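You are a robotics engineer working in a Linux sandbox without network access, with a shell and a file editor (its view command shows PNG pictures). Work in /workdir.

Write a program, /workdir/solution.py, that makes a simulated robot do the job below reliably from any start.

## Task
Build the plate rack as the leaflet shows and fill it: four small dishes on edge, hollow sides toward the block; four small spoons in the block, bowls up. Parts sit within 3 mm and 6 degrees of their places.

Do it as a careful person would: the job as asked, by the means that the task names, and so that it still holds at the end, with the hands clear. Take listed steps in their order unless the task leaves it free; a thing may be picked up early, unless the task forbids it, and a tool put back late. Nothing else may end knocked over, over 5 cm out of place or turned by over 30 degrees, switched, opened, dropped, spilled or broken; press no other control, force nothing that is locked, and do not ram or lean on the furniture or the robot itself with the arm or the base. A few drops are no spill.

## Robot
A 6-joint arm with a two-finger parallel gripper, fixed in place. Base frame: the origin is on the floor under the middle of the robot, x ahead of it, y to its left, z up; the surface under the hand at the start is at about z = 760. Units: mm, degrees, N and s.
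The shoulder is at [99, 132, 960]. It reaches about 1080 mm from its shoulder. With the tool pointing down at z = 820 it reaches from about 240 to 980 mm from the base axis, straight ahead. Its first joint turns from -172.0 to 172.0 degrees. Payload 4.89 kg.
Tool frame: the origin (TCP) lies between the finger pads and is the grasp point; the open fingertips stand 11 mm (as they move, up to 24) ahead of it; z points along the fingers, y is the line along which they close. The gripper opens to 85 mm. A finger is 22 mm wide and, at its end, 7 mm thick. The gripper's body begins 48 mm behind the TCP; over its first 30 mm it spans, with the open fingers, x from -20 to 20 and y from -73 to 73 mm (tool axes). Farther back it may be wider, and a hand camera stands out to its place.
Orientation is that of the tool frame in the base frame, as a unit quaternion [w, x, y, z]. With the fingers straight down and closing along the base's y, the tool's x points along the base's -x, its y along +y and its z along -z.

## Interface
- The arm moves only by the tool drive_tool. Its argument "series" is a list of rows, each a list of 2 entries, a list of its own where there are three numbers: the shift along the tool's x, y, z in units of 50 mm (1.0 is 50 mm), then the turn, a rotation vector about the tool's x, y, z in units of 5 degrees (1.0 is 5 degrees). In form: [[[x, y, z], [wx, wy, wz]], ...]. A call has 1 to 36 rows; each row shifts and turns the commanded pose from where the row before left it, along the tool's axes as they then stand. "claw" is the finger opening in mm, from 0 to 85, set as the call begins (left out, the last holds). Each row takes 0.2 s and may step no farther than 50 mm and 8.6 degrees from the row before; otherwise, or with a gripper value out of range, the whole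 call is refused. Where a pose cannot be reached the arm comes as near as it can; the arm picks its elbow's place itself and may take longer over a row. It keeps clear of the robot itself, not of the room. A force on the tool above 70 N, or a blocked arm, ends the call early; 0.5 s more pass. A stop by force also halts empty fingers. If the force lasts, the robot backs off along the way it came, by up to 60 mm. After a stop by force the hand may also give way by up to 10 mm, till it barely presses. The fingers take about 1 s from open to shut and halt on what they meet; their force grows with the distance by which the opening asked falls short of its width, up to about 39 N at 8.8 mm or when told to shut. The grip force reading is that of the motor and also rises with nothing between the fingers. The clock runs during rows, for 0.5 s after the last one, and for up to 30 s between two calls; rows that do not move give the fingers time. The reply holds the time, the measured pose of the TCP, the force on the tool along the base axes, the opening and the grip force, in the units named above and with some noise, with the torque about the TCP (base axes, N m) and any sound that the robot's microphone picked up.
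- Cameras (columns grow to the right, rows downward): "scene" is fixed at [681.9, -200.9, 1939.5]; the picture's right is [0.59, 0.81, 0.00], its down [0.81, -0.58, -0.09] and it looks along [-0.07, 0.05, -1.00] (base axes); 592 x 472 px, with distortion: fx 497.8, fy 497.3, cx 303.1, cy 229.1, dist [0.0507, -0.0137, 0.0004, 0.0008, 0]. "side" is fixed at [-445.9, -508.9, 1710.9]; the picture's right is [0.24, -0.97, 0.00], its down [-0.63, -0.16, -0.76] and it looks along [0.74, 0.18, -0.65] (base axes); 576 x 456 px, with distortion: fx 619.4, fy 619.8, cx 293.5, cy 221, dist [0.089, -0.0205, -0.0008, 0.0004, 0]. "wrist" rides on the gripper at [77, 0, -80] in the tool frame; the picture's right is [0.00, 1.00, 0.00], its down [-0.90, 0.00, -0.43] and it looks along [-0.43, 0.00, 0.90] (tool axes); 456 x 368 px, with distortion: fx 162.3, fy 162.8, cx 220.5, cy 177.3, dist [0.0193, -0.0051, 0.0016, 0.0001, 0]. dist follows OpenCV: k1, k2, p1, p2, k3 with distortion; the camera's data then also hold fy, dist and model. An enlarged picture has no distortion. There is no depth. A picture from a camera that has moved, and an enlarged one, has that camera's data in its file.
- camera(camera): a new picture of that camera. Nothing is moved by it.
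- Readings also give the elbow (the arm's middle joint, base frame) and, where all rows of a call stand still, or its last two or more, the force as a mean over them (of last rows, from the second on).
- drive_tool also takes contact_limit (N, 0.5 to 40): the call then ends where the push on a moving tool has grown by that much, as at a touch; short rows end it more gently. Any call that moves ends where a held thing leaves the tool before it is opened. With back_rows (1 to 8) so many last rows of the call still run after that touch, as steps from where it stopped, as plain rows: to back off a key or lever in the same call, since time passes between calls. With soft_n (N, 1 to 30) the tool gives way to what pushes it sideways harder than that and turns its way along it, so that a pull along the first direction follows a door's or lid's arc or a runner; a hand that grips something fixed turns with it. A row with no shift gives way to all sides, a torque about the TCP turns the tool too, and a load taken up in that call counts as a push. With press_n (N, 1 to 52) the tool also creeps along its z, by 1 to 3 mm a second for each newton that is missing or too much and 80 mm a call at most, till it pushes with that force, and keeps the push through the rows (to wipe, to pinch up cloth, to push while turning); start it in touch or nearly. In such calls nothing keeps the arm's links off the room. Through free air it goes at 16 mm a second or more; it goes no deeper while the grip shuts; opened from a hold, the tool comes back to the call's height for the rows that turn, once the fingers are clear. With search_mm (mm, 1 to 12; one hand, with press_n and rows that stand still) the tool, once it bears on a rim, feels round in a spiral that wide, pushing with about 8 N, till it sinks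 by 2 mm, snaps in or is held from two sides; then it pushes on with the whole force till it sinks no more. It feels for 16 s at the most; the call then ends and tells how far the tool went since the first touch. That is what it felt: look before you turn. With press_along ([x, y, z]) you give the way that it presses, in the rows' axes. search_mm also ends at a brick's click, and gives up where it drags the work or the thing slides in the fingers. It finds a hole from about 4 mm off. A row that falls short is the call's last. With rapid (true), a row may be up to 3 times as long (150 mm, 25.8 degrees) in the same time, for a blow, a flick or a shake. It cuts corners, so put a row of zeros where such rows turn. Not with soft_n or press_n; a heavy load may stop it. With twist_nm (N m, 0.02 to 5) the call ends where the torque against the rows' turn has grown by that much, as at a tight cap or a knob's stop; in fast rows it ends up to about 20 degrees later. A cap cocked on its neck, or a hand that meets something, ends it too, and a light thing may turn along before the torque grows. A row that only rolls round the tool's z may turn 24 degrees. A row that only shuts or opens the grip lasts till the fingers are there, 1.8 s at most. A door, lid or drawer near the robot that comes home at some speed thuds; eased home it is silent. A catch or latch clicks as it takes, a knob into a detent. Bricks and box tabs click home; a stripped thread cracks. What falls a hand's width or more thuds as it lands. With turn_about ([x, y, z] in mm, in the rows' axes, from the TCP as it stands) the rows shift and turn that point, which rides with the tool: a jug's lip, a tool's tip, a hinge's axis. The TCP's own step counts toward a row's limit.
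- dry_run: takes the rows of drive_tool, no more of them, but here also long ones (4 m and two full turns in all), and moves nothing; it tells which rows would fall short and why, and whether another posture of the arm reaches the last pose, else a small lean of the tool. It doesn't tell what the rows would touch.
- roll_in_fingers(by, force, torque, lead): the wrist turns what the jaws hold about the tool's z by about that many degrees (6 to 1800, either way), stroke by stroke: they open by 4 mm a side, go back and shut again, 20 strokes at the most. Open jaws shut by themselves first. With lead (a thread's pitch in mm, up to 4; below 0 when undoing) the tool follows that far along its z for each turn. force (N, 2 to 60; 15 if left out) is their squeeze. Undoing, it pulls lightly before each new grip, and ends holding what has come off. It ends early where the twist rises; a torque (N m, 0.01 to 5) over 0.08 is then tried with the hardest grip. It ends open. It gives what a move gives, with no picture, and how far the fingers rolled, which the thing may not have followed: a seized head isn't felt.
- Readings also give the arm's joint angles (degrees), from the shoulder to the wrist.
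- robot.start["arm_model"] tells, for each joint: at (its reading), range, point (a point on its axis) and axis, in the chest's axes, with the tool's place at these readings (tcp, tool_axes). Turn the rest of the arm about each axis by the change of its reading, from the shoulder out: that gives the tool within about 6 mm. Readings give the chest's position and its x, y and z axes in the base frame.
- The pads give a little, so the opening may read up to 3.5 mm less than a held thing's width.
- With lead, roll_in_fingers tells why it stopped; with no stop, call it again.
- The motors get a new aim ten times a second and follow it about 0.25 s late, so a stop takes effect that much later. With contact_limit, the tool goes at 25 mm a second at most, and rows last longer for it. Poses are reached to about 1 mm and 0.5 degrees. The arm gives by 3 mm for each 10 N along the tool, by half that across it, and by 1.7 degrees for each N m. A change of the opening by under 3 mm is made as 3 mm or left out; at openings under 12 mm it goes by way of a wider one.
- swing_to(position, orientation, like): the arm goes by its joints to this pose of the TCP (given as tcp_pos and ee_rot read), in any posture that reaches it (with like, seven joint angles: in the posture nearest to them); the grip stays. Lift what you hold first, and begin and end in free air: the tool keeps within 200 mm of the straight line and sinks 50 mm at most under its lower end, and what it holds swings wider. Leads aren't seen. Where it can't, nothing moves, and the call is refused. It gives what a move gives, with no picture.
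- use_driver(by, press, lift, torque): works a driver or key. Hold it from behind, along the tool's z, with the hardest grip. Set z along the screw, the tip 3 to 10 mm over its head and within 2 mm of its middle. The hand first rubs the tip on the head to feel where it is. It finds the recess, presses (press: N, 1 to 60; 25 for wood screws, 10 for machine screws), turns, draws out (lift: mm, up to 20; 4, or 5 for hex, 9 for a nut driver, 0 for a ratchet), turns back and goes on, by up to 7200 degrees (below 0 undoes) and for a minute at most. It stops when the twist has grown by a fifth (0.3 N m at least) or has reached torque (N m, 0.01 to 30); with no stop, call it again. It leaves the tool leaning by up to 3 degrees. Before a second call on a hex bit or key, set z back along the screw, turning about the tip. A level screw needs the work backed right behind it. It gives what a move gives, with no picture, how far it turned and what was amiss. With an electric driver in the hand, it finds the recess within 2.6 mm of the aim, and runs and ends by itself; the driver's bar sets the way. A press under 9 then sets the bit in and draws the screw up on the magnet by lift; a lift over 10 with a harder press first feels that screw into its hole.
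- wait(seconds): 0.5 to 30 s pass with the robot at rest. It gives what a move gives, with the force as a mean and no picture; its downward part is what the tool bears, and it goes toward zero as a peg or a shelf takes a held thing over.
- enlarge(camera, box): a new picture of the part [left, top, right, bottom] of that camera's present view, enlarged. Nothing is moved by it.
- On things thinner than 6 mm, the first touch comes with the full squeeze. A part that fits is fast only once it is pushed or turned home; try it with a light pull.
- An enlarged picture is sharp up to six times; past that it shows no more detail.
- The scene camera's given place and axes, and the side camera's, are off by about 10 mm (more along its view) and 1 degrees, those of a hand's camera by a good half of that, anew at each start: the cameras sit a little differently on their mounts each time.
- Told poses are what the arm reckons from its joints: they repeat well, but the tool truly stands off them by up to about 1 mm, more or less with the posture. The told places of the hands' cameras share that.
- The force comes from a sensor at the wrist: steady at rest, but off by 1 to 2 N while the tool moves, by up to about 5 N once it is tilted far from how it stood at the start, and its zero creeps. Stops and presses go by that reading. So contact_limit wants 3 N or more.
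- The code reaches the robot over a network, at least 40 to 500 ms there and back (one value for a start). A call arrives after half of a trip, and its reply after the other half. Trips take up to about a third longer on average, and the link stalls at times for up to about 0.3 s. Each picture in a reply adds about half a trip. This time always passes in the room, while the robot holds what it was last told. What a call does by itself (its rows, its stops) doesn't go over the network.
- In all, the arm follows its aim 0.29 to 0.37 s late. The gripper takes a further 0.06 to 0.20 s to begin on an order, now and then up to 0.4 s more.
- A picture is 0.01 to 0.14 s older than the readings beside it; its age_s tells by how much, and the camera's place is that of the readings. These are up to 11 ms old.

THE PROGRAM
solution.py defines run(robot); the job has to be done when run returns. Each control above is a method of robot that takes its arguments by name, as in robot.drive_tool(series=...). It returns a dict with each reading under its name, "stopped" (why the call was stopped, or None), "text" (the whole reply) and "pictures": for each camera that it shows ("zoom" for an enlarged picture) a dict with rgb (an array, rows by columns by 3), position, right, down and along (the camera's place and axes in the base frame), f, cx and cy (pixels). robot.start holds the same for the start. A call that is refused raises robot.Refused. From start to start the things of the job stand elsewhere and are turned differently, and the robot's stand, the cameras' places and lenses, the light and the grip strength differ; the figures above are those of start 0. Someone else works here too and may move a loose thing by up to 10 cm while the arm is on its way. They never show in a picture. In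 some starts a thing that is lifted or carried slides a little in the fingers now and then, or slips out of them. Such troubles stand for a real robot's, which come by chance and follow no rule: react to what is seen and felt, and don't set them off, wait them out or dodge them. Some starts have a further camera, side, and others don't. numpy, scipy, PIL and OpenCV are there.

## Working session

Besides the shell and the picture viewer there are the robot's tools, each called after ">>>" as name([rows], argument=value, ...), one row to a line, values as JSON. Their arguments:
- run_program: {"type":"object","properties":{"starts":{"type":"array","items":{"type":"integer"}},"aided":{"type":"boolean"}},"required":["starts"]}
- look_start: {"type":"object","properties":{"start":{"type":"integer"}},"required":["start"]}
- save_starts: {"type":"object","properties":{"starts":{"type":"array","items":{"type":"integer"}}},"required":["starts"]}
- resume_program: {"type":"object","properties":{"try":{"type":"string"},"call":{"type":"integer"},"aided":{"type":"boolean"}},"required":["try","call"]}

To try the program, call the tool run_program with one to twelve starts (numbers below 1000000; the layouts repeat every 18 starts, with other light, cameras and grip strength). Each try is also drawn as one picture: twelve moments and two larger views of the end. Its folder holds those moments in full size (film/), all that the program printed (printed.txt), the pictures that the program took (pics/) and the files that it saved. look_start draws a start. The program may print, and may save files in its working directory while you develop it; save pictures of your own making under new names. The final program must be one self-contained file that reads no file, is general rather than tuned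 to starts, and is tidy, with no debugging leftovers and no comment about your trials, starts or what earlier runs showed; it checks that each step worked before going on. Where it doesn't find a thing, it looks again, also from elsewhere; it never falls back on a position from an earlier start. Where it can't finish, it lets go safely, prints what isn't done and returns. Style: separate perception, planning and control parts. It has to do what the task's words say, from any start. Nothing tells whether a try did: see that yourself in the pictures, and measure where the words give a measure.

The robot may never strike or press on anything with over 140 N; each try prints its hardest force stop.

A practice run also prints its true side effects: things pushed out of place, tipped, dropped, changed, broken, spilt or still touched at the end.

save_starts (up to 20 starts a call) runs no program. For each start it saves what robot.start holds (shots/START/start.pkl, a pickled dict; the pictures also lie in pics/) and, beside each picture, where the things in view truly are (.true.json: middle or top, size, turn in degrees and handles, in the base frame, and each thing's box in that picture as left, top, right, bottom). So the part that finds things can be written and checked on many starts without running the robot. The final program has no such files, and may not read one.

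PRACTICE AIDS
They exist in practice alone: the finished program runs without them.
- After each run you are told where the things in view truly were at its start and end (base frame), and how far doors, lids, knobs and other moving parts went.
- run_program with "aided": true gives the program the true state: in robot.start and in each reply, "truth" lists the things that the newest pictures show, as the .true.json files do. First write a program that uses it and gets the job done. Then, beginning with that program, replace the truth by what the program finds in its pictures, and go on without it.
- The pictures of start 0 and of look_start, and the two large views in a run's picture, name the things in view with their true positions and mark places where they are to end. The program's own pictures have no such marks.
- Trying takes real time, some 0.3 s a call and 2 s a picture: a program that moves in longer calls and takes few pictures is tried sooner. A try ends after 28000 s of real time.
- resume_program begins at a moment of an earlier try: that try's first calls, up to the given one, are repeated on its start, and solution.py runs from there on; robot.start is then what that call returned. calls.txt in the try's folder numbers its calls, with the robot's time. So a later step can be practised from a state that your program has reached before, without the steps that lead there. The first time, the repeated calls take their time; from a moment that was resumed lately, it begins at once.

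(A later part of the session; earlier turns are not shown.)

```bash
cd /workdir && ls && wc -l src/*.py && cat src/60_build.py
```

```text
dev
mont.py
pics
runs
shots
solution.py
src
start0
tab.py
   119 src/00_geometry.py
   198 src/10_parts.py
    33 src/15_hand.py
   175 src/20_perception.py
   316 src/22_search.py
   479 src/30_planning.py
   163 src/40_control.py
   260 src/50_scout.py
   282 src/60_build.py
  2025 total


# ----------------------------------------------------------------------------------------
# The job: building
# ----------------------------------------------------------------------------------------

PATIENCE = 14   # how many mishaps in a row are borne


class Builder:
    """Works through the leaflet's steps."""

    def __init__(self, robot):
        self.arm, self.bench = Arm(robot), Bench()
        self.pilot = Pilot(self.arm, self.bench)
        self.scout = Scout(self.pilot)
        self.plan = self.origin = self.spot = None

    def build(self):
        self.scout.begin()
        mishaps, fewest, upset = 0, len(PLACES), None
        while upset or self.bench.free_places():
            kind = upset or self.bench.next_place().kind
            try:
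                if upset:
                    self.recover(kind, give_back=mishaps % 3 == 0)
                else:
                    self.bring(self.bench.next_place())
                upset = None
            except Mishap as mishap:
                print(f'{kind.name.capitalize()}: {mishap}.')
                mishaps, upset = mishaps + 1, kind
                if self.pilot.load:
                    self.spot = self.arm.tool[:3, 3]
                if mishaps > PATIENCE:
                    raise Mishap(f'a {kind.name} could not be set in') from mishap
            if len(self.bench.free_places()) < fewest:
                mishaps, fewest = 0, len(self.bench.free_places())
        self.pilot.rise()

    def bring(self, place):
        """Fills a place; on the way, things may have to be laid down elsewhere."""
        for _ in range(4):
            if not self.pilot.load:
                self.pick(place)
            if self.plan.direct:
                self.deliver(place)
                return self.release(place)
            self.lay_down()
        raise Mishap('no grasp takes it to its place')

    def holds(self):
        if self.pilot.load is None:
            return False
        least, most = HANDLING[self.pilot.load.kind].width
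        return (EMPTY if self.plan.grasp.rough else least) < self.arm.opening < most

    def get_clear(self):
        """Raises the hand; fingers that carry no load are opened first."""
        arm, pilot = self.arm, self.pilot
        arm.rest()
        if arm.opening < EMPTY:
            pilot.load = None
        if not pilot.load and arm.aim[2, 3] < self.bench.table + 300:
            self.let_go(arm.opening + 10)
        pilot.rise()

    def recover(self, kind, give_back):
        """Gets clear, and looks anew at whatever may have changed.  A badly held load is not carried round for that."""
        pilot = self.pilot
        self.get_clear()
        if pilot.load and not (self.holds() and (self.plan.grasp.rough or self.scout.measure_load())):
            self.give_back()
        self.scout.find_base()
        if pilot.load and give_back:
            self.give_back()
        if not pilot.load:
            self.bench.admit(self.scout.review(kind))
            self.scout.survey(kind, self.spot)
            if kind is DIVIDER:
                self.scout.seek_leaning()

    def let_go(self, opening):
        self.arm.grip(min(opening, 85))
        self.pilot.load = None
        self.pilot.withdraw(self.arm.aim @ shift(0, 0, -45))

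    def give_back(self):
        """Sets the load down where it was taken, or else on a free spot further along the row."""
        pilot, load, handling = self.pilot, self.pilot.load, HANDLING[self.pilot.load.kind]
        for aside in sorted(range(-240, 241, 30), key=abs):
            tool = shift(aside * self.bench.leaflet[:3, 0]) @ self.origin @ inverse(load.pose)
            bulk = moved_balls(shift(0, 0, 10) @ tool @ load.pose, load.kind.balls)
            free = distances(bulk, self.bench.things()).min() > 0
            if (free or not aside) and pilot.go(shift(0, 0, handling.lift + 40) @ tool):
                self.spot = tool[:3, 3]
                self.arm.creep(shift(0, 0, -20 if aside else 0) @ tool)
                return self.let_go(max(handling.release, self.arm.opening + 8))
        raise Mishap('no way was found to put it back')

    def pick(self, place):
        """Takes a fallen part if the others are too few, else the nearest that can be taken."""
        bench = self.bench
        self.scout.weed(place.kind)
        things = [thing for thing in bench.loose if thing.kind is place.kind]
        enough = sum(not thing.fallen for thing in things) >= len(bench.free_places(place.kind))

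        def rank(thing):
            order = -thing.quality if thing.fallen else apart(thing.pose, bench.base)[0]
            return bench.doubts(thing), thing.fallen == enough, order

        for thing in sorted(things, key=rank):
            if thing in bench.loose and self.scout.inspect(thing):
                plans = GraspPlanner(self.pilot.kinematics, bench, thing).plans(place)
                if self.make_room(thing, place, plans[0].merit if plans else -np.inf) or self.take_by(thing, plans):
                    return
            elif bench.lacks(place.kind):
                self.spot = thing.pose[:3, 3]
                raise Mishap('one is not where it was seen')
        raise Mishap('none can be taken')

    def make_room(self, thing, place, merit):
        """Takes the block away from where it was laid out, if it hems in a fallen thing; tells whether it did."""
        bench, kinematics = self.bench, self.pilot.kinematics
        blocks = [other for other in bench.loose if other.kind is BLOCK and other is not thing and not other.fallen]
        if not blocks or not thing.fallen or merit > -12:
            return False
        plans = GraspPlanner(kinematics, bench, thing, blocks[0]).plans(place)
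        return bool(plans) and plans[0].merit > merit + 10 and self.scout.inspect(blocks[0]) \
            and self.take_by(blocks[0], GraspPlanner(kinematics, bench, blocks[0]).asides())

    def take_by(self, thing, plans):
        """Takes a thing by the first plan to which there is a route, at best one whose goal is surely in reach.

        Tells whether there was one.
        """
        base, plans = self.bench.base, plans[:8]
        sure = (plan for plan in plans if self.pilot.reaches(base @ plan.goal @ inverse(plan.grasp.held)))
        for plan in itertools.chain(sure, plans):
            if self.pilot.go(thing.pose @ plan.grasp.tool @ shift(0, 0, -40), plan.grasp.opening):
                self.take(thing, plan)
                return True
        return False

    def take(self, thing, plan):
        arm, bench, handling, grasp = self.arm, self.bench, HANDLING[thing.kind], plan.grasp
        tool, self.spot = thing.pose @ grasp.tool, thing.pose[:3, 3]
        bench.failed_grasps.append(tool)
        self.scout.confirm(thing)
        near = tool @ shift(0, 0, -fingertip(grasp.opening) - 4)
        arm.move(near, 8)
        arm.settle(near, [[0, 0, fingertip(grasp.opening)]])
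        if not arm.creep(tool, grasp.slack):
            raise Mishap('the fingers met something beside it')
        held = shift((inverse(arm.tool) @ tool)[:3, 3] * [1, 0, 1]) @ grasp.held
        self.plan, self.origin = plan, arm.tool @ held
        bench.loose.remove(thing)
        if not thing.fallen:
            bench.vacated.append(thing)
        for nip in grasp.nips:
            arm.grip(nip)
            if arm.reading['grip_force'] < 12:
                break
            self.hoist([shift(0, 0, 15)])
        arm.grip(0)
        if not self.hoist(plan.way_up):
            raise Mishap('it does not come up')
        self.pilot.load = Thing(thing.kind, held)
        arm.move(shift(0, 0, handling.lift - 25) @ arm.aim, 15)
        if not self.holds():
            raise Mishap('it is not in the fingers as it should be')
        if not grasp.rough:
            self.scout.check_load()
        bench.failed_grasps.pop()

    def hoist(self, motions):
        arm = self.arm
        return arm.follow(lines([arm.aim] + [motion @ arm.aim for motion in motions], 5, 3), contact_limit=12)

    def lay_down(self):
        """Lays the load on its rest."""
        load, rest = self.pilot.load, self.bench.base @ self.plan.goal
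        for _ in range(2):
            if not self.pilot.go(shift(0, 0, 28) @ rest @ inverse(load.pose)):
                raise Mishap('no way was found to lay it down')
            if not self.plan.grasp.rough:
                self.scout.check_load()
        self.arm.creep(shift(0, 0, -3) @ rest @ inverse(load.pose), push=4)
        self.let_go(self.plan.grasp.opening)
        self.bench.loose.append(Thing(load.kind, rest, FALLEN[load.kind], SURE))

    def deliver(self, place):
        arm, load, handling, base = self.arm, self.pilot.load, HANDLING[place.kind], self.bench.base

        def carrying(along, up, across=0.0):
            return base @ shift(along, across, up) @ self.plan.goal @ inverse(load.pose)

        if not self.pilot.go(carrying(*handling.way_in[0])):
            raise Mishap('no way was found to carry it')
        if place.kind is SPOON:
            base = self.scout.sight_slots()
        else:
            self.scout.follow_base(3 if place.kind is DISH else 0)
            base = self.bench.base
        self.scout.check_load()
        if Planner(self.pilot.kinematics, self.bench.solids()).clearance(carrying(0, 0)) < -15:
            raise Mishap('it sits too far off in the fingers')
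        *approach, (ahead, high), (_, low) = handling.way_in
        for step in approach:
            self.edge_in(carrying(*step))
        for along, across in handling.tries:
            self.edge_in(carrying(ahead + along, high, across))
            sunk = self.lower(carrying(along, low, across), carrying(along, handling.short, across), along < 5)
            if sunk and self.scout.load_stays(place):
                return
            arm.move(shift(0, 0, carrying(0, high)[2, 3] - arm.aim[2, 3]) @ arm.aim, 6)
            if handling.search:
                self.scout.follow_base()
                base = self.bench.base
            self.scout.check_load()
        raise Mishap('it does not go in')

    def edge_in(self, goal):
        if not self.arm.creep(goal, 4):
            raise Mishap('it met something on its way in')

    def lower(self, over, goal, on_seat):
        """Feels the load down; tells whether it went into its seat.  One that touches early has slid in the fingers."""
        arm, load, handling = self.arm, self.pilot.load, HANDLING[self.pilot.load.kind]
        arm.creep(over)
        if arm.tool[2, 3] < over[2, 3] + 2:
            hull = load.kind.hull(load.pose)
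            arm.settle(over, hull[np.argsort(apply(over, hull)[:, 2])[:4]])
            sunk = arm.creep(goal, handling.slack, handling.push)
            if not sunk and on_seat and handling.search and self.holds():
                arm.search(handling.search, handling.push)
        if arm.opening < handling.width[0]:
            raise Mishap('it has left the fingers')
        early, down = arm.tool[2, 3] - over[2, 3] + OVER, downhill(arm.tool)
        if early > 20:
            raise Mishap('it met something on its way in')
        if early > 2 and down[2] < -0.3:
            load.pose = inverse(arm.tool) @ shift(min(early / -down[2], 15) * down) @ arm.tool @ load.pose
        return on_seat and apart(arm.tool, goal)[0] < handling.slack

    def release(self, place):
        bench = self.bench
        self.let_go(HANDLING[place.kind].release)
        bench.built.append(place)
        self.spot = (bench.base @ place.pose)[:3, 3]
        if HANDLING[place.kind].search:
            self.scout.follow_base()
        filled = len(bench.built)
        self.scout.review(place.kind)
        if len(bench.built) < filled:
            raise Mishap('one is not in its place')
        if not bench.free_places(place.kind):
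            bench.loose = [thing for thing in bench.loose if thing.kind is not place.kind]

    def give_up(self):
        """Sets down what is held, where it was taken or else right here, and takes the hand clear."""
        arm, pilot = self.arm, self.pilot
        with suppress(Mishap):
            self.get_clear()
            if pilot.load:
                self.give_back()
        with suppress(Mishap):
            if pilot.load:
                arm.creep(shift(0, 0, self.bench.table + 25 - arm.aim[2, 3]) @ arm.aim, push=4)
                self.let_go(arm.opening + 10)
            pilot.rise()


def run(robot):
    builder = Builder(robot)
    try:
        builder.build()
    except Mishap as mishap:
        builder.give_up()
        left = Counter(place.kind.name for place in builder.bench.free_places())
        missing = ', '.join(f'{count} x {name}' for name, count in left.items()) or 'nothing'
        print(f'Not done, since {mishap}. Not on the rack: {missing}.')
```

```bash
cd /workdir && cat src/50_scout.py && cat dev/d.sh && cat dev/tools.py && ls runs runs/059*
```

```text
# ----------------------------------------------------------------------------------------
# The job: looking round
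# ----------------------------------------------------------------------------------------

SLANTS = ((45, -45), (75, -20), (20, -75))  # pairs of directions from which to look into a row of things


class Scout:
    """Takes the camera round the table and keeps the bench up to date."""

    def __init__(self, pilot):
        self.pilot, self.arm, self.bench, self.camera = pilot, pilot.arm, pilot.bench, Camera(pilot.arm)

    def begin(self):
        rise = max(self.bench.table + 400 - self.arm.aim[2, 3], 1)
        self.arm.travel([shift(0, 0, rise) @ self.arm.aim], claw=85)
        self.seek_base()
        self.calibrate(470)
        self.survey()
        self.calibrate(230)

    def overlook(self, spot, half):
        """A picture from high above of the square round a spot, or None if the arm can't get there."""
        for lean in (0.15, 0.35, 0.55, 0.75):
            attitude = frame(spot, lean * level(spot) - UP, -level(spot))
            tool = view_pose(self.camera.mount, spot, 480 * np.hypot(1, lean), attitude)
            if self.pilot.planner.clearance(tool) > 22 and self.pilot.go(tool, 85):
                return self.camera.look(apply(frame(spot, UP, level(spot)), corners([-half, half], [-half, half], [0])))
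        return None

    def seek_base(self):
        """Looks where the overhead camera suggests the base, then all round."""
        picture = self.arm.call('camera', camera='scene')['pictures']['scene']
        view, top = View(picture, told_eye(picture)), shift(0, 0, self.bench.table + BASE_HEIGHT)
        survey = Survey([view], view.on_plane(view.centre, top)[0], 650)
        hints = survey.candidates(BASE.outline, top, LAID_OUT[BASE].turns, 2)
        ring = [apply(top, radius * heading(degrees)) for radius in (550, 800) for degrees in range(-90, 91, 30)]
        for spot in [hint[:3, 3] for _, hint in hints] + ring:
            view = self.overlook(spot, 240)
            sighting = view and sight_base(view, spot)
            if sighting:
                self.bench.base = sighting.pose
                return
        raise Mishap('the base was not found')

    def calibrate(self, distance):
        """Measures the camera's mount and the base's pose together, on the base's holes."""
        bench = self.bench
        for _ in range(4):
            sightings, target = [], apply(bench.base, 0.7 * HOLES.mean(0))
            for tool in self.pilot.planner.circuit(self.camera.mount, target, distance, self.pilot.extras()):
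                if self.pilot.go(tool):
                    sighting = sight_base(self.camera.look(BASE.hull(bench.base, distance / 10)), bench.base[:3, 3])
                    if sighting:
                        bench.base = sighting.pose
                        sightings.append(sighting)
            if len(sightings) < 4:
                self.seek_base()
                continue
            mount, base, error = calibrate(sightings, bench.base)
            if error < distance / 130:
                self.camera.mount, bench.base, bench.table = mount, base, base[2, 3] - BASE_HEIGHT
                return
        raise Mishap('the hand camera could not be measured')

    def sweep(self, further, count):
        """Pictures along an arc round the robot that runs so much further out than the base."""
        middle = self.bench.base[:3, 3]
        radius = np.hypot(*middle[:2]) + further
        angles = bearing(middle) + np.degrees(170 / radius) * np.arange(-count, count + 1)
        if bearing(self.arm.aim[:3, 3]) > bearing(middle):
            angles = angles[::-1]
        views = [self.overlook(radius * heading(degrees) + middle[2] * UP, 230) for degrees in angles]
        return [view for view in views if view]

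    def survey(self, upset=None, spot=None):
        """Finds the leaflet and the loose parts, and looks further afield while some are lacking.

        A part of the kind 'upset' may have fallen near the spot.
        """
        bench, views = self.bench, self.sweep(0, 3)
        for further, radius in ((260, 370), (-130, 720), (400, 720)):
            views += self.sweep(further, 3)
            if bench.leaflet is None:
                found = find(Survey(views, bench.base[:3, 3], 400), LEAFLET, LAID_OUT[LEAFLET], bench.table, 5)
                bench.leaflet = found[0].pose if found else None
            if bench.leaflet is not None:
                around_spot = upset and Survey(views, spot, radius, crisp=upset is SPOON)
                self.take_stock(Survey(views, bench.base[:3, 3], 720), around_spot, upset)
                if not any(map(bench.lacks, HANDLING)):
                    return
        if bench.leaflet is None:
            raise Mishap('the leaflet was not found')

    def take_stock(self, survey, around_spot, upset):
        """Lists the loose things: first those that have stayed, then the plainest kinds.  Each claims its room."""
        bench = self.bench
        known, bench.loose = [thing for thing in bench.loose if thing.quality == SURE or not bench.doubts(thing)], []
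        bench.admit([thing if thing.quality == SURE else examine(survey.views, thing.kind, thing.lie, thing.pose)
                     for thing in known if thing.lie is not LEANING])
        for kind in (BLOCK, DISH, SPOON, DIVIDER):
            if kind is upset or bench.lacks(kind):
                found = find(survey, kind, LAID_OUT[kind], bench.table, 16, bench.known())
                if upset:
                    area = around_spot if kind is upset else survey
                    found += find(area, kind, FALLEN[kind], bench.table, 12, bench.known())
                bench.admit(found)

    def seek_leaning(self):
        """A divider that leans on a standing one is lost in it from above; slanting views tell the two apart."""
        bench = self.bench
        plain = [thing for thing in bench.loose if thing.kind is DIVIDER and (not thing.fallen or thing.quality > 0.6)]
        if len(plain) >= len(bench.free_places(DIVIDER)):
            return
        groups = [thing.pose for thing in plain if not thing.fallen], [thing.pose for thing in bench.rack()[1:]]
        for asides, supports in itertools.product(SLANTS, filter(None, groups)):
            views = self.side_views(DIVIDER, supports, supports[0][:3, 0], asides)
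            fits = [fit_leaning(views, support, bench.table) for support in supports if len(views) == 2]
            for result in sorted(fits, key=lambda result: -result.quality):
                found = Thing(DIVIDER, result.pose, LEANING, result.quality)
                if found.quality > LEANING.least and not bench.doubts(found):
                    bench.loose = [thing for thing in bench.loose if not (thing.fallen and thing.overlaps(found))]
                    bench.loose.append(found)
                    return

    def find_base(self):
        """Measures the base anew, with whatever is on it."""
        bench = self.bench
        tops = [moved_outline(place.pose, BLOCK.outline) for place in bench.built if place.kind is BLOCK]
        rack = Kind('rack', np.concatenate([BASE.outline] + tops), [])
        lie = LAID_OUT[BASE]._replace(turns=range(0, 360, 3), least=0.35)
        found = find(Survey(self.sweep(0, 1), bench.base[:3, 3], 400), rack, lie, bench.table, 5)
        if not found:
            raise Mishap('the base was not found again')
        bench.base = min((found[0].pose @ twin for twin in BASE.twins), key=lambda where: apart(where, bench.base)[1])
        views = self.views_of(BASE.hull(bench.base, 10), 330)
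        first, second = (fit_rack([view], bench.base, bench.built).pose for view in views)
        bench.base = blend(first, second, 0.5)

    def views_of(self, points, distance, count=2, opening=None):
        """Near pictures of the points, from so many sides."""
        extras = self.pilot.extras(opening)
        choices = self.pilot.planner.viewpoints(self.camera.mount, points.mean(0), distance, count, extras)
        for tools in itertools.islice(choices, 8):
            first = np.argmin([apart(tool, self.arm.aim)[0] for tool in tools])
            views = [self.camera.look(points) for tool in tools[first:] + tools[:first] if self.pilot.go(tool, opening)]
            if len(views) == count:
                return views
        raise Mishap('no way was found to a near view')

    def inspect(self, thing):
        """Measures a loose thing from near by; tells whether it is there."""
        sides = 4 if thing.fallen or thing.kind is DIVIDER else 2
        result = measure(self.views_of(thing.kind.hull(thing.pose, 12), 220, sides, opening=20), thing)
        buried = Thing(thing.kind, result.pose).points[:, 2].min() < self.bench.table - 7
        if buried or result.quality < thing.lie.least * (0.6 if thing.quality == SURE else 0.85):
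            self.bench.loose.remove(thing)
            self.bench.phantoms.append(thing)
            return False
        thing.pose = result.pose
        if not self.bench.leans(thing):
            self.bench.loose = [other for other in self.bench.loose if other is thing or not thing.overlaps(other)]
        return True

    def weed(self, kind):
        """If more of a kind are listed than are needed, the least sure of the fallen ones gets a near look."""
        things = [thing for thing in self.bench.loose if thing.kind is kind]
        unsure = [thing for thing in things if thing.fallen and thing.quality < SURE]
        if unsure and len(things) > len(self.bench.free_places(kind)):
            with suppress(Mishap):
                self.inspect(min(unsure, key=lambda thing: thing.quality))

    def confirm(self, thing):
        """Checks from where the hand is that the thing has stayed in its place."""
        view = self.camera.look(thing.kind.hull(thing.pose, 8))
        if fit([view], thing.kind.outline, thing.pose, (1, 1, 1, 0.5, 0.5, 0.5), (4, 2), 0.7).quality < 0.3:
            self.bench.phantoms.append(thing)
            raise Mishap('it is no longer where it was seen')

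    def follow_base(self, least=0.0):
        """Keeps up with the base, which slides easily; shifts below 'least' are put down to the view."""
        bench = self.bench
        result = fit_rack([self.camera.look(BASE.hull(bench.base, 10))], bench.base, bench.built)
        moved = np.abs(BASE.hull(result.pose) - BASE.hull(bench.base)).max()
        if result.quality < (0.48 if moved > 2 else 0.3):
            raise Mishap('the base has moved')
        if moved > least:
            bench.base = result.pose

    def sight_slots(self):
        """The base's pose as the block's slots show it from here."""
        base, seat = self.bench.base, STEPS[1][0].pose
        view = self.camera.look(BLOCK.hull(base @ seat, 10))
        result = fit([view], moved_outline(seat, BLOCK.outline), base, (2, 2, 0, 0, 0, 1), about=base @ seat)
        if result.quality < 0.35:
            raise Mishap('the base has moved')
        return result.pose

    def view_load(self):
        load = self.pilot.load
        if load.kind is not SPOON:
            return self.camera.look(load.kind.hull(self.arm.tool @ load.pose, 25))
        view = self.camera.look(apply(self.arm.tool @ load.pose, corners([-85, 45], [-10, 10], [-8, 8])))
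        view.opening = None
        return view

    def measure_load(self):
        """Measures how the load sits in the fingers; tells whether it is seen there."""
        load, view = self.pilot.load, self.view_load()
        result = fit_held(view, load.kind, view.tool @ load.pose, HANDLING[load.kind].play)
        seen = result.quality > 0.3 and self.arm.opening > EMPTY
        if seen:
            load.pose, load.quality = inverse(view.tool) @ result.pose, result.quality
        return seen

    def check_load(self):
        if not self.measure_load():
            raise Mishap('it is not seen to sit well in the fingers')

    def load_stays(self, place):
        """Tells whether the load, sunk into its place, still sits in the fingers as it did."""
        if place.kind is DISH:
            return True
        load, view = self.pilot.load, self.view_load()
        where = view.tool @ load.pose
        rows = above(self.bench.base[2, 3] + place.sunk, where, held_outline(load.kind, where, view))
        return fit([view], rows, where, (2, 1, 1, 2, 2, 1), (5, 2), 0.7).quality > 0.7 * min(load.quality, 0.65)

    def view_from(self, azimuth, points):
        """A slanting picture of the points, or None if the arm can't get there."""
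        tools = self.pilot.planner.vantages(self.camera.mount, points.mean(0), 290, azimuth, self.pilot.extras())
        return self.camera.look(points) if any(map(self.pilot.go, itertools.islice(tools, 6))) else None

    def side_views(self, kind, poses, across, asides):
        """Slanting pictures of a row of things, so far aside from the way that crosses it toward the robot."""
        points = np.concatenate([kind.hull(where, 15) for where in poses])
        front = bearing(across * np.sign((self.pilot.kinematics.foot - points.mean(0)) @ across))
        return [view for view in (self.view_from(front + aside, points) for aside in asides) if view]

    def review(self, kind):
        """Looks at the rack from two sides, and from others while a part is missed.

        The places for that kind which are no longer filled become free; what has fallen into free ones is returned.
        """
        bench, places = self.bench, [place for place in PLACES if place.kind is kind]
        seen, looked = {}, False
        for asides in SLANTS:
            views = self.side_views(kind, [bench.base @ place.pose for place in places], bench.base[:3, 1], asides)
            for place in places if views else []:
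                result, looked = fit_standing(views, place, bench.base), True
                if result.quality > STANDING[kind]:
                    seen.setdefault(place, result.pose)
            if looked and all(place in seen for place in places if place in bench.built):
                break
        if not looked:
            raise Mishap('no way was found to a view of the rack')
        bench.built = [place for place in bench.built if place in seen or place.kind is not kind]
        return [Thing(kind, where, FALLEN[kind], SURE) for place, where in seen.items() if place not in bench.built]
d () 
{ 
    grep -v "dry run\|no route overlook" runs/$1/debug.txt | awk -v a=$2 -v b=$3 '{t=substr($1,2)+0} t>=a&&t<=b' | cut -c1-${4:-200}
}
import pickle,glob,json,sys,os,time
for f in sorted(glob.glob('/workdir/src/[0-9]*.py')): exec(compile(open(f).read(),f,'exec'))
np.set_printoptions(precision=2,suppress=True,linewidth=200)
U=unit([-1,-1,0]); V=unit([1,-1,0])
def load(path):
    if not path.endswith('.pkl'): path=f'/workdir/runs/{path}/log.pkl'
    out=[]
    for d in pickle.load(open(path,'rb')):
        v=View.__new__(View); v.__dict__.update(d); out.append(v)
    return out
def draw(v,items=None,scale=1,text=''):
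    im=cv2.resize(v.rgb,None,fx=scale,fy=scale,interpolation=cv2.INTER_CUBIC)
    if items is None: items=[f[:2] for f in v.fits[-6:]]; text+=' '+' '.join('%.2f'%f[2] for f in v.fits[-6:])
    for rows,T in items:
        P=apply(T,rows[:,:3]); side=unit(np.cross(rows[:,3:6]@T[:3,:3].T,P-v.eye[:3,3]))
        for sg in (1,-1):
            Q=P+sg*side*rows[:,6:7]
            for q,h in zip(v.project(Q),v.shows(Q)):
                if np.abs(q).max()<5000: cv2.circle(im,tuple(np.int32(np.round(((q+.5)*scale-.5)*16))),14,(0,255,0) if h else (255,0,0),-1,cv2.LINE_AA,4)
    cv2.putText(im,text,(3,14),0,.45,(255,255,0),1,cv2.LINE_AA)
    return im
def show(ims,path='/workdir/pics/a.png',cols=3):
    h=max(i.shape[0] for i in ims); w=max(i.shape[1] for i in ims); rows=-(-len(ims)//cols); W=np.zeros((rows*h,min(cols,len(ims))*w,3),np.uint8)
    for k,i in enumerate(ims): W[k//cols*h:k//cols*h+i.shape[0],k%cols*w:k%cols*w+i.shape[1]]=i
    cv2.imwrite(path,W[...,::-1])
KINDS={k.name:k for k in (BASE,LEAFLET,DIVIDER,BLOCK,DISH,SPOON)}
def unpack(x): k=KINDS[x[0]]; return Thing(k,x[1],None if x[2] is None else (LAID_OUT if x[2] else FALLEN)[k],x[3])
def state(run,n):
    c=pickle.load(open(f'/workdir/runs/{run}/checkpoints.pkl','rb'))[n]; e=Bench()
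    e.table,e.base,e.leaflet,e.row,e.failed_grasps=c['table'],c['base'],c['leaflet'],c['row'],c['failed']
    c.setdefault('vacated',[]); e.built=[PLACES[i] for i in c['built']]; e.loose=[unpack(x) for x in c['loose']]; e.phantoms=[unpack(x) for x in c['phantoms']]; e.vacated=[unpack(x) for x in c['vacated']]
    k=Kinematics.__new__(Kinematics); k.__dict__.update(c['kin']); k.stand=[Solid(*s) for s in k.stand]
    return e,k,c
if __name__=='__main__':
    L=load(sys.argv[1]); sc=float(sys.argv[2]); idx=[int(i) for i in sys.argv[3:]] or range(len(L))
    show([draw(L[i],None,sc,'%d t%.0f'%(i,L[i].clock)) for i in idx],cols=max(1,int(4.2/sc)))
runs:
054_start111
054_start112
054_start113
054_start114
054_start115
054_start116
054_start117
054_start118
054_start119
054_start120
054_start121
054_start122
057_start123
057_start124
057_start125
057_start126
057_start127
057_start128
057_start129
057_start130
057_start131
057_start132
057_start133
057_start134
059_start135
059_start136
059_start137
059_start138
059_start139
059_start140
059_start141
059_start142
059_start143
059_start144
059_start145
059_start146
made114

runs/059_start135:
calls.txt
checkpoints.pkl
debug.txt
film
film.png
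log.pkl
pics
printed.txt
solution.py
stuck.pkl

runs/059_start136:
calls.txt
checkpoints.pkl
debug.txt
film
film.png
log.pkl
pics
printed.txt
solution.py
stuck.pkl

runs/059_start137:
calls.txt
checkpoints.pkl
debug.txt
film
film.png
log.pkl
pics
printed.txt
solution.py
stuck.pkl

runs/059_start138:
calls.txt
checkpoints.pkl
debug.txt
film
film.png
log.pkl
pics
printed.txt
solution.py
stuck.pkl

runs/059_start139:
calls.txt
checkpoints.pkl
debug.txt
film
film.png
log.pkl
pics
printed.txt
solution.py
stuck.pkl

runs/059_start140:
calls.txt
checkpoints.pkl
debug.txt
film
film.png
log.pkl
pics
printed.txt
solution.py
stuck.pkl

runs/059_start141:
calls.txt
checkpoints.pkl
debug.txt
film
film.png
log.pkl
pics
printed.txt
solution.py
stuck.pkl

runs/059_start142:
calls.txt
checkpoints.pkl
debug.txt
film
film.png
log.pkl
pics
printed.txt
solution.py
stuck.pkl

runs/059_start143:
calls.txt
checkpoints.pkl
debug.txt
film
film.png
log.pkl
pics
printed.txt
solution.py
stuck.pkl

runs/059_start144:
calls.txt
checkpoints.pkl
debug.txt
film
film.png
log.pkl
pics
printed.txt
solution.py
stuck.pkl

runs/059_start145:
calls.txt
checkpoints.pkl
debug.txt
film
film.png
log.pkl
pics
printed.txt
solution.py
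stuck.pkl

runs/059_start146:
calls.txt
checkpoints.pkl
debug.txt
film
film.png
log.pkl
pics
printed.txt
solution.py
stuck.pkl
```

```bash
cd /workdir && cat src/00_geometry.py src/10_parts.py src/15_hand.py
```

```text
"""Builds the plate rack of the leaflet and fills it with four dishes and four spoons.

Lengths are in mm, angles in degrees, forces in N.  A pose is a 4 x 4 matrix; without
further words it is given in the robot's base frame.
"""
import itertools
from collections import Counter
from contextlib import suppress
from functools import cached_property
from typing import Callable, NamedTuple

import cv2
import numpy as np
from scipy import fft, ndimage
from scipy.optimize import least_squares
from scipy.spatial.distance import cdist
from scipy.spatial.transform import Rotation

TABLE, BOARD = 760, 8   # the height of the table, and that of the boards which may lie on it

# ----------------------------------------------------------------------------------------
# Geometry
# ----------------------------------------------------------------------------------------

EX, EY, UP = np.eye(3)


def unit(vector):
    vector = np.asarray(vector, float)
    return vector / np.linalg.norm(vector, axis=-1, keepdims=True)


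def pose(rotation=np.eye(3), place=(0, 0, 0)):
    result = np.eye(4)
    result[:3, :3] = rotation
    result[:3, 3] = place
    return result


def rotation(vector):
    """The matrix of a rotation vector in degrees."""
    return cv2.Rodrigues(np.radians(np.asarray(vector, float)))[0]


def rotation_vector(matrix):
    return Rotation.from_matrix(matrix[:3, :3]).as_rotvec(degrees=True)


def shift(*vector):
    return pose(place=np.ravel(vector))


def turn(axis, degrees):
    return pose(rotation(unit(axis) * degrees))


def nudge(six):
    """The pose of three shifts and a rotation vector."""
    return pose(rotation(six[3:]), six[:3])


def inverse(a):
    return pose(a[:3, :3].T, -a[:3, :3].T @ a[:3, 3])


def apply(a, points):
    return np.asarray(points, float) @ a[:3, :3].T + a[:3, 3]


def frame(place, z, x):
    """A pose whose z axis is z and whose x axis is as near to x as can be."""
    z = unit(z)
    x = unit(np.asarray(x, float) - z * np.dot(x, z))
    return pose(np.c_[x, np.cross(z, x), z], place)


def heading(degrees):
    return np.array([np.cos(np.radians(degrees)), np.sin(np.radians(degrees)), 0.0])


def bearing(vector):
    return np.degrees(np.arctan2(vector[1], vector[0]))


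def level(vector):
    return unit([vector[0], vector[1], 0.0])


def angle_between(a, b):
    return np.degrees(np.arccos(np.clip(np.dot(unit(a), unit(b)), -1, 1)))


def apart(a, b):
    """The distance and the angle between two poses."""
    return np.linalg.norm(a[:3, 3] - b[:3, 3]), np.linalg.norm(rotation_vector(inverse(a) @ b))


def blend(a, b, share):
    spin = rotation_vector(inverse(a) @ b)
    return pose(a[:3, :3] @ rotation(spin * share), a[:3, 3] + share * (b[:3, 3] - a[:3, 3]))


def corners(*ranges):
    return np.array(list(itertools.product(*ranges)), float)


def line(a, b, step, spin):
    """Poses from a to b that are at most this step and this turn apart."""
    distance, angle = apart(a, b)
    count = int(max(1, np.ceil(distance / step), np.ceil(angle / spin)))
    return [blend(a, b, (i + 1) / count) for i in range(count)]


def lines(poses, step, spin):
    return [between for a, b in zip(poses, poses[1:]) for between in line(a, b, step, spin)]


def turn_at(point, axis, degrees):
    return shift(point) @ turn(axis, degrees) @ shift(-np.asarray(point))


# ----------------------------------------------------------------------------------------
# The parts: their outlines, their bulk and their places on the rack
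# ----------------------------------------------------------------------------------------
# An outline has one row for each spot on an edge: place, direction, and a wire's radius.


def polyline(points, step, radius=0.0, closed=False):
    points, rows = np.asarray(points, float), []
    for a, b in zip(points, np.roll(points, -1, 0) if closed else points[1:]):
        count = max(1, round(np.linalg.norm(b - a) / step))
        rows += [np.r_[a + (b - a) * (i + 0.5) / count, unit(b - a), radius] for i in range(count)]
    return np.array(rows)


def arc(centre, first, second, count, begin=0, end=360, radius=0.0):
    """Part of the ellipse with the half axes first and second."""
    angles = np.radians(begin + (np.arange(count) + 0.5) / count * (end - begin))[:, None]
    cos, sin = np.cos(angles), np.sin(angles)
    return np.c_[centre + cos * first + sin * second, unit(cos * second - sin * first), np.full(count, radius)]


def rectangle(centre, half_x, half_y, step):
    signs = np.array([[-1, -1, 0], [1, -1, 0], [1, 1, 0], [-1, 1, 0]])
    return polyline(centre + signs * [half_x, half_y, 0], step, closed=True)


def moved_outline(a, rows):
    return np.c_[apply(a, rows[:, :3]), rows[:, 3:6] @ a[:3, :3].T, rows[:, 6]]


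def balls(points, radius):
    return np.c_[points, np.full(len(points), float(radius))]


def beads(a, b, count, radius):
    return balls(np.linspace(a, b, count), radius)


def moved_balls(a, spheres):
    return np.c_[apply(a, spheres[:, :3]), spheres[:, 3]]


class Solid(NamedTuple):
    """A box, or a cylinder about z if it is a disc."""
    pose: np.ndarray
    half: tuple
    disc: bool = False


def distances(spheres, solids):
    """How far each ball is from the nearest solid."""
    if not solids:
        return np.full(len(spheres), np.inf)
    poses = np.array([solid.pose for solid in solids])
    half = np.array([solid.half for solid in solids], float)
    discs = np.array([solid.disc for solid in solids])
    local = np.abs((spheres[:, :3] - poses[:, None, :3, 3]) @ poses[:, :3, :3])
    local[discs, :, 0] = np.hypot(local[discs, :, 0], local[discs, :, 1])
    local[discs, :, 1] = 0
    beyond = local - half[:, None]
    gaps = np.linalg.norm(np.maximum(beyond, 0), axis=2) + np.minimum(beyond.max(2), 0)
    return gaps.min(0) - spheres[:, 3]


class Kind:
    """A kind of thing: its outline, solids for when it stands, and balls for when it is carried."""

    def __init__(self, name, outline, solids, spheres=np.zeros((0, 4)), twin=None):
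        self.name, self.outline, self.solids, self.balls = name, outline, solids, spheres
        self.twins = [np.eye(4)] if twin is None else [np.eye(4), turn(twin, 180)]
        self.middle = (outline[:, :3].min(0) + outline[:, :3].max(0)) / 2
        self.normal = np.linalg.svd(outline[:, :3] - outline[:, :3].mean(0), full_matrices=False)[2][2]

    def hull(self, where, margin=0.0):
        """The corners of a box round a thing of this kind."""
        points = self.outline[:, :3]
        return apply(where, corners(*zip(points.min(0) - margin, points.max(0) + margin)))

    def bulk(self, where):
        return [solid._replace(pose=where @ solid.pose) for solid in self.solids]

    def lowest(self, where):
        return min(solid.pose[2, 3] - np.abs(solid.pose[2, :3]) @ solid.half for solid in self.bulk(where))


# The base: origin in the middle of its top, x toward the dowels.
BASE_HEIGHT, HOLE_Y, HOLE_RADIUS, HOLE_DEPTH = 20, 58, 3.2, 14
DOWEL_X, DOWEL_Y, DOWEL_HEIGHT, RIB_Y = 90, 35, 12, 36
DIVIDER_ROW = (-125, -95, -65, -35, -5)
HOLES = corners(DIVIDER_ROW, [-HOLE_Y, HOLE_Y], [0])
BASE = Kind('base', rectangle((0, 0, 0), 150, 75, 7), [Solid(shift(0, 0, -10), (150, 75, 10))]
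            + [Solid(shift(DOWEL_X, y, 6), (4, 4, 6), True) for y in (-DOWEL_Y, DOWEL_Y)]
            + [Solid(shift(-65, y, 3.5), (74, 4, 3.5)) for y in (-RIB_Y, RIB_Y)], twin=UP)


def base_silhouette(eye):
    """The base's outline from an eye given in its axes: where a side shows, its lower edge."""
    rows = BASE.outline.copy()
    rows[((eye - rows[:, :3]) * np.cross(rows[:, 3:6], UP)).sum(1) > 0, 2] -= BASE_HEIGHT
    return rows


# A divider: origin in the middle of its top bar, x along the bar, legs down.
WIRE, LEG, CROSSBAR = 2.8, 127, 80.2
WIRES = np.r_[
    polyline([[-48, 0, 0], [48, 0, 0]], 5, WIRE),
    polyline([[-54, 0, -CROSSBAR], [54, 0, -CROSSBAR]], 6, WIRE),
    polyline([[-58, 0, -11], [-58, 0, 5 - LEG]], 6, WIRE),
    polyline([[58, 0, -11], [58, 0, 5 - LEG]], 6, WIRE),
    arc([48, 0, -10], 10 * EX, 10 * UP, 3, 0, 90, WIRE),
    arc([-48, 0, -10], 10 * EX, 10 * UP, 3, 90, 180, WIRE)]
DIVIDER = Kind('divider', WIRES, [Solid(shift(0, 0, -62), (61, 3, 65))],
               balls(np.r_[WIRES[::2, :3], corners([-58, 58], [0], [4 - LEG])], 4), UP)
SOCKETS = Solid(shift(0, 0, -118), (70, 18, 10))

# The block: origin in the middle of its top, x along its row of slots.
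BLOCK_HEIGHT, SLOT_DEPTH = 60, 44
SLOT_ROW = (-45, -15, 15, 45)
BLOCK = Kind('block', np.concatenate(
    [rectangle((0, 0, 0), 60, 20, 4)] + [rectangle((x, 0, 0), 2.5, 6.3, 3) for x in SLOT_ROW]),
    [Solid(shift(0, 0, -30), (60, 20, 30))],
    balls(corners([-52, -26, 0, 26, 52], [-12, 12], [-8, -30, -52]), 12), UP)

# A dish: origin in the middle of its rim, z out of the hollow.
RIM, BRIM, FLOOR, DISH_HEIGHT = 70.5, 58.5, 51, 18
DISH = Kind('dish', arc([0, 0, -0.7], 69.8 * EX, 69.8 * EY, 90),
            [Solid(shift(0, 0, -9), (RIM, RIM, 9), True)],
            np.r_[balls(arc([0, 0, -2], 66 * EX, 66 * EY, 20)[:, :3], 6),
                  balls(arc([0, 0, -10], 44 * EX, 44 * EY, 12)[:, :3], 10)])


def dish_profile(eye):
    """What shows of a dish from an eye in its rim's plane, given in its axes: its wall's sides and its floor."""
    facing, half = bearing(eye), np.degrees(np.arccos(BRIM / np.hypot(*eye[:2])))
    walls = [polyline([BRIM * heading(degrees) - 1.5 * UP, FLOOR * heading(degrees) - DISH_HEIGHT * UP], 1.5)[1:-1]
             for degrees in (facing - half, facing + half)]
    floor = arc(-DISH_HEIGHT * UP, FLOOR * EX, FLOOR * EY, 24, facing - half + 12, facing + half - 12)
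    return np.concatenate(walls + [floor])


# A spoon: origin in its middle, x toward the bowl, z across its flat.
SPOON_END, BOWL = 68, ([47.7, 0, 1.1], 20.4 * EX, 13.1 * EY)
SPOON = Kind('spoon', np.concatenate(
    [polyline([[30, 3.5 * s, 1], [-12, 5.5 * s, 1], [-65.5, 5.5 * s, 1], [-68, 3.5 * s, 1], [-68, 0, 1]], 3)
     for s in (1, -1)] + [arc(*BOWL, 28, -155, 155)]),
    [Solid(shift(-19, 0, 0), (49, 5.5, 1.5)), Solid(shift(48.5, 0, 0), (19.5, 13, 3))],
    np.r_[balls(corners(range(-63, 40, 14), [0], [0]), 6), balls(corners([42, 56], [0], [0]), 13)], EX)

# What shows of a spoon between the fingers: the handle's two ends and the shoulders of the bowl.
HELD_SPOON = np.concatenate(
    [polyline(np.multiply(points, [1, side, 1]), step) for side in (1, -1) for points, step in (
        ([[-36, 5.5, 1], [-65.5, 5.5, 1]], 2), ([[-68, 3.5, 1], [-68, 0, 1]], 0.8),
        ([[10, 4.45, 1], [26, 3.7, 1]], 2), ([[30, 2.5, 1], [30, 0, 1]], 0.8))]
    + [arc(*BOWL, 4, *ends) for ends in ((143, 160), (-160, -143))])

STEEL = (DIVIDER, DISH, SPOON)

# The leaflet on its stand: origin in the middle of its foot, x to its right, y toward its back.
# Its outline is the boldest of its print: the base in the plan view and in the six pictures.
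SHEET, LEAFLET_HEIGHT = turn(EX, 60), 266
PICTURED_BASES = ((-138.5, 171, 1), (-38, 150.5, 1), (63, 158, 1), (163.5, 149.5, 1), (-139, 25, 1), (-7.5, 19, 1.5))
LEAFLET = Kind('leaflet', moved_outline(SHEET, np.concatenate(
    [rectangle((126, 70.3, 0), 25.8, 51.6, 6)]
    + [polyline([x, y, 0] + size * np.array([[-57.7, 33, 0], [0, 0, 0], [33.5, 14.2, 0]]), 6)
       for x, y, size in PICTURED_BASES])),
    [Solid(SHEET @ shift(0, 154, -3), (214, 154, 6)), Solid(shift(0, 170, 110), (210, 40, 110))])


class Place:
    """Where on the base the leaflet wants a part, and the height below which it is hidden there."""

    def __init__(self, kind, where, sunk=0):
        self.kind, self.pose, self.sunk = kind, where, sunk


# The leaflet's steps, in their order.
STEPS = [
    [Place(DIVIDER, frame([x, 0, LEG - HOLE_DEPTH], UP, EY)) for x in DIVIDER_ROW],
    [Place(BLOCK, frame([DOWEL_X, 0, BLOCK_HEIGHT], UP, EY))],
    [Place(DISH, frame([x + 22.7, 0, RIM], EX, UP)) for x in DIVIDER_ROW[-2::-1]],
    [Place(SPOON, frame([DOWEL_X, y, BLOCK_HEIGHT - SLOT_DEPTH + SPOON_END], EY, UP), BLOCK_HEIGHT) for y in SLOT_ROW]]
PLACES = [place for step in STEPS for place in step]


def above(height, where, rows):
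    """The rows of an outline that lie above a height when it has that pose."""
    return rows[apply(where, rows[:, :3])[:, 2] > height]


def rack_outline(built, eye):
    """What shows well of the rack from an eye given in the base's axes: base, free holes and block."""
    parts = [base_silhouette(eye)]
    for place in STEPS[0]:
        if place not in built:
            parts += [arc([place.pose[0, 3], y, 0], HOLE_RADIUS * EX, HOLE_RADIUS * EY, 8) for y in (-HOLE_Y, HOLE_Y)]
    return np.concatenate(parts + [moved_outline(place.pose, BLOCK.outline) for place in built if place.kind is BLOCK])


# ----------------------------------------------------------------------------------------
# The hand, in the tool's axes
# ----------------------------------------------------------------------------------------

FINGER_WIDTH, FINGER_THICKNESS = 22, 7
EMPTY = 0.8     # fingers that shut further than this hold nothing
TOOL_DOWN = pose(np.diag([-1.0, 1.0, -1.0]))
HAND_CAMERA = frame([77, 0, -80], [-0.4305, 0, 0.9026], EY)
PALM = np.r_[beads([0, 0, -262], [0, 0, -92], 8, 43),
             beads([0, -48, -66], [0, 48, -66], 7, 23),
             beads([0, -22, -38], [0, 22, -38], 3, 17),
             beads([45, 0, -118], [80, 0, -92], 2, 32)]


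def fingertip(opening):
    """How far the fingertips stand ahead of the tool's origin: they swing on links."""
    return np.sqrt(57.5 ** 2 - (opening / 2 - 5.6) ** 2) - 32.9


def fingers(opening):
    return balls(corners([-5, 5], [-opening / 2 - 5, opening / 2 + 5], fingertip(opening) - np.arange(8, 50, 12)), 8.5)


def downhill(tool):
    """The way in which a held thing slides between the pads."""
    return unit(tool[2, 1] * tool[:3, 1] - UP + 1e-6 * tool[:3, 2])


def finger_corners(opening):
    outside = opening / 2 + FINGER_THICKNESS
    return corners([-FINGER_WIDTH / 2, FINGER_WIDTH / 2], [-outside, outside], [fingertip(opening)])
```

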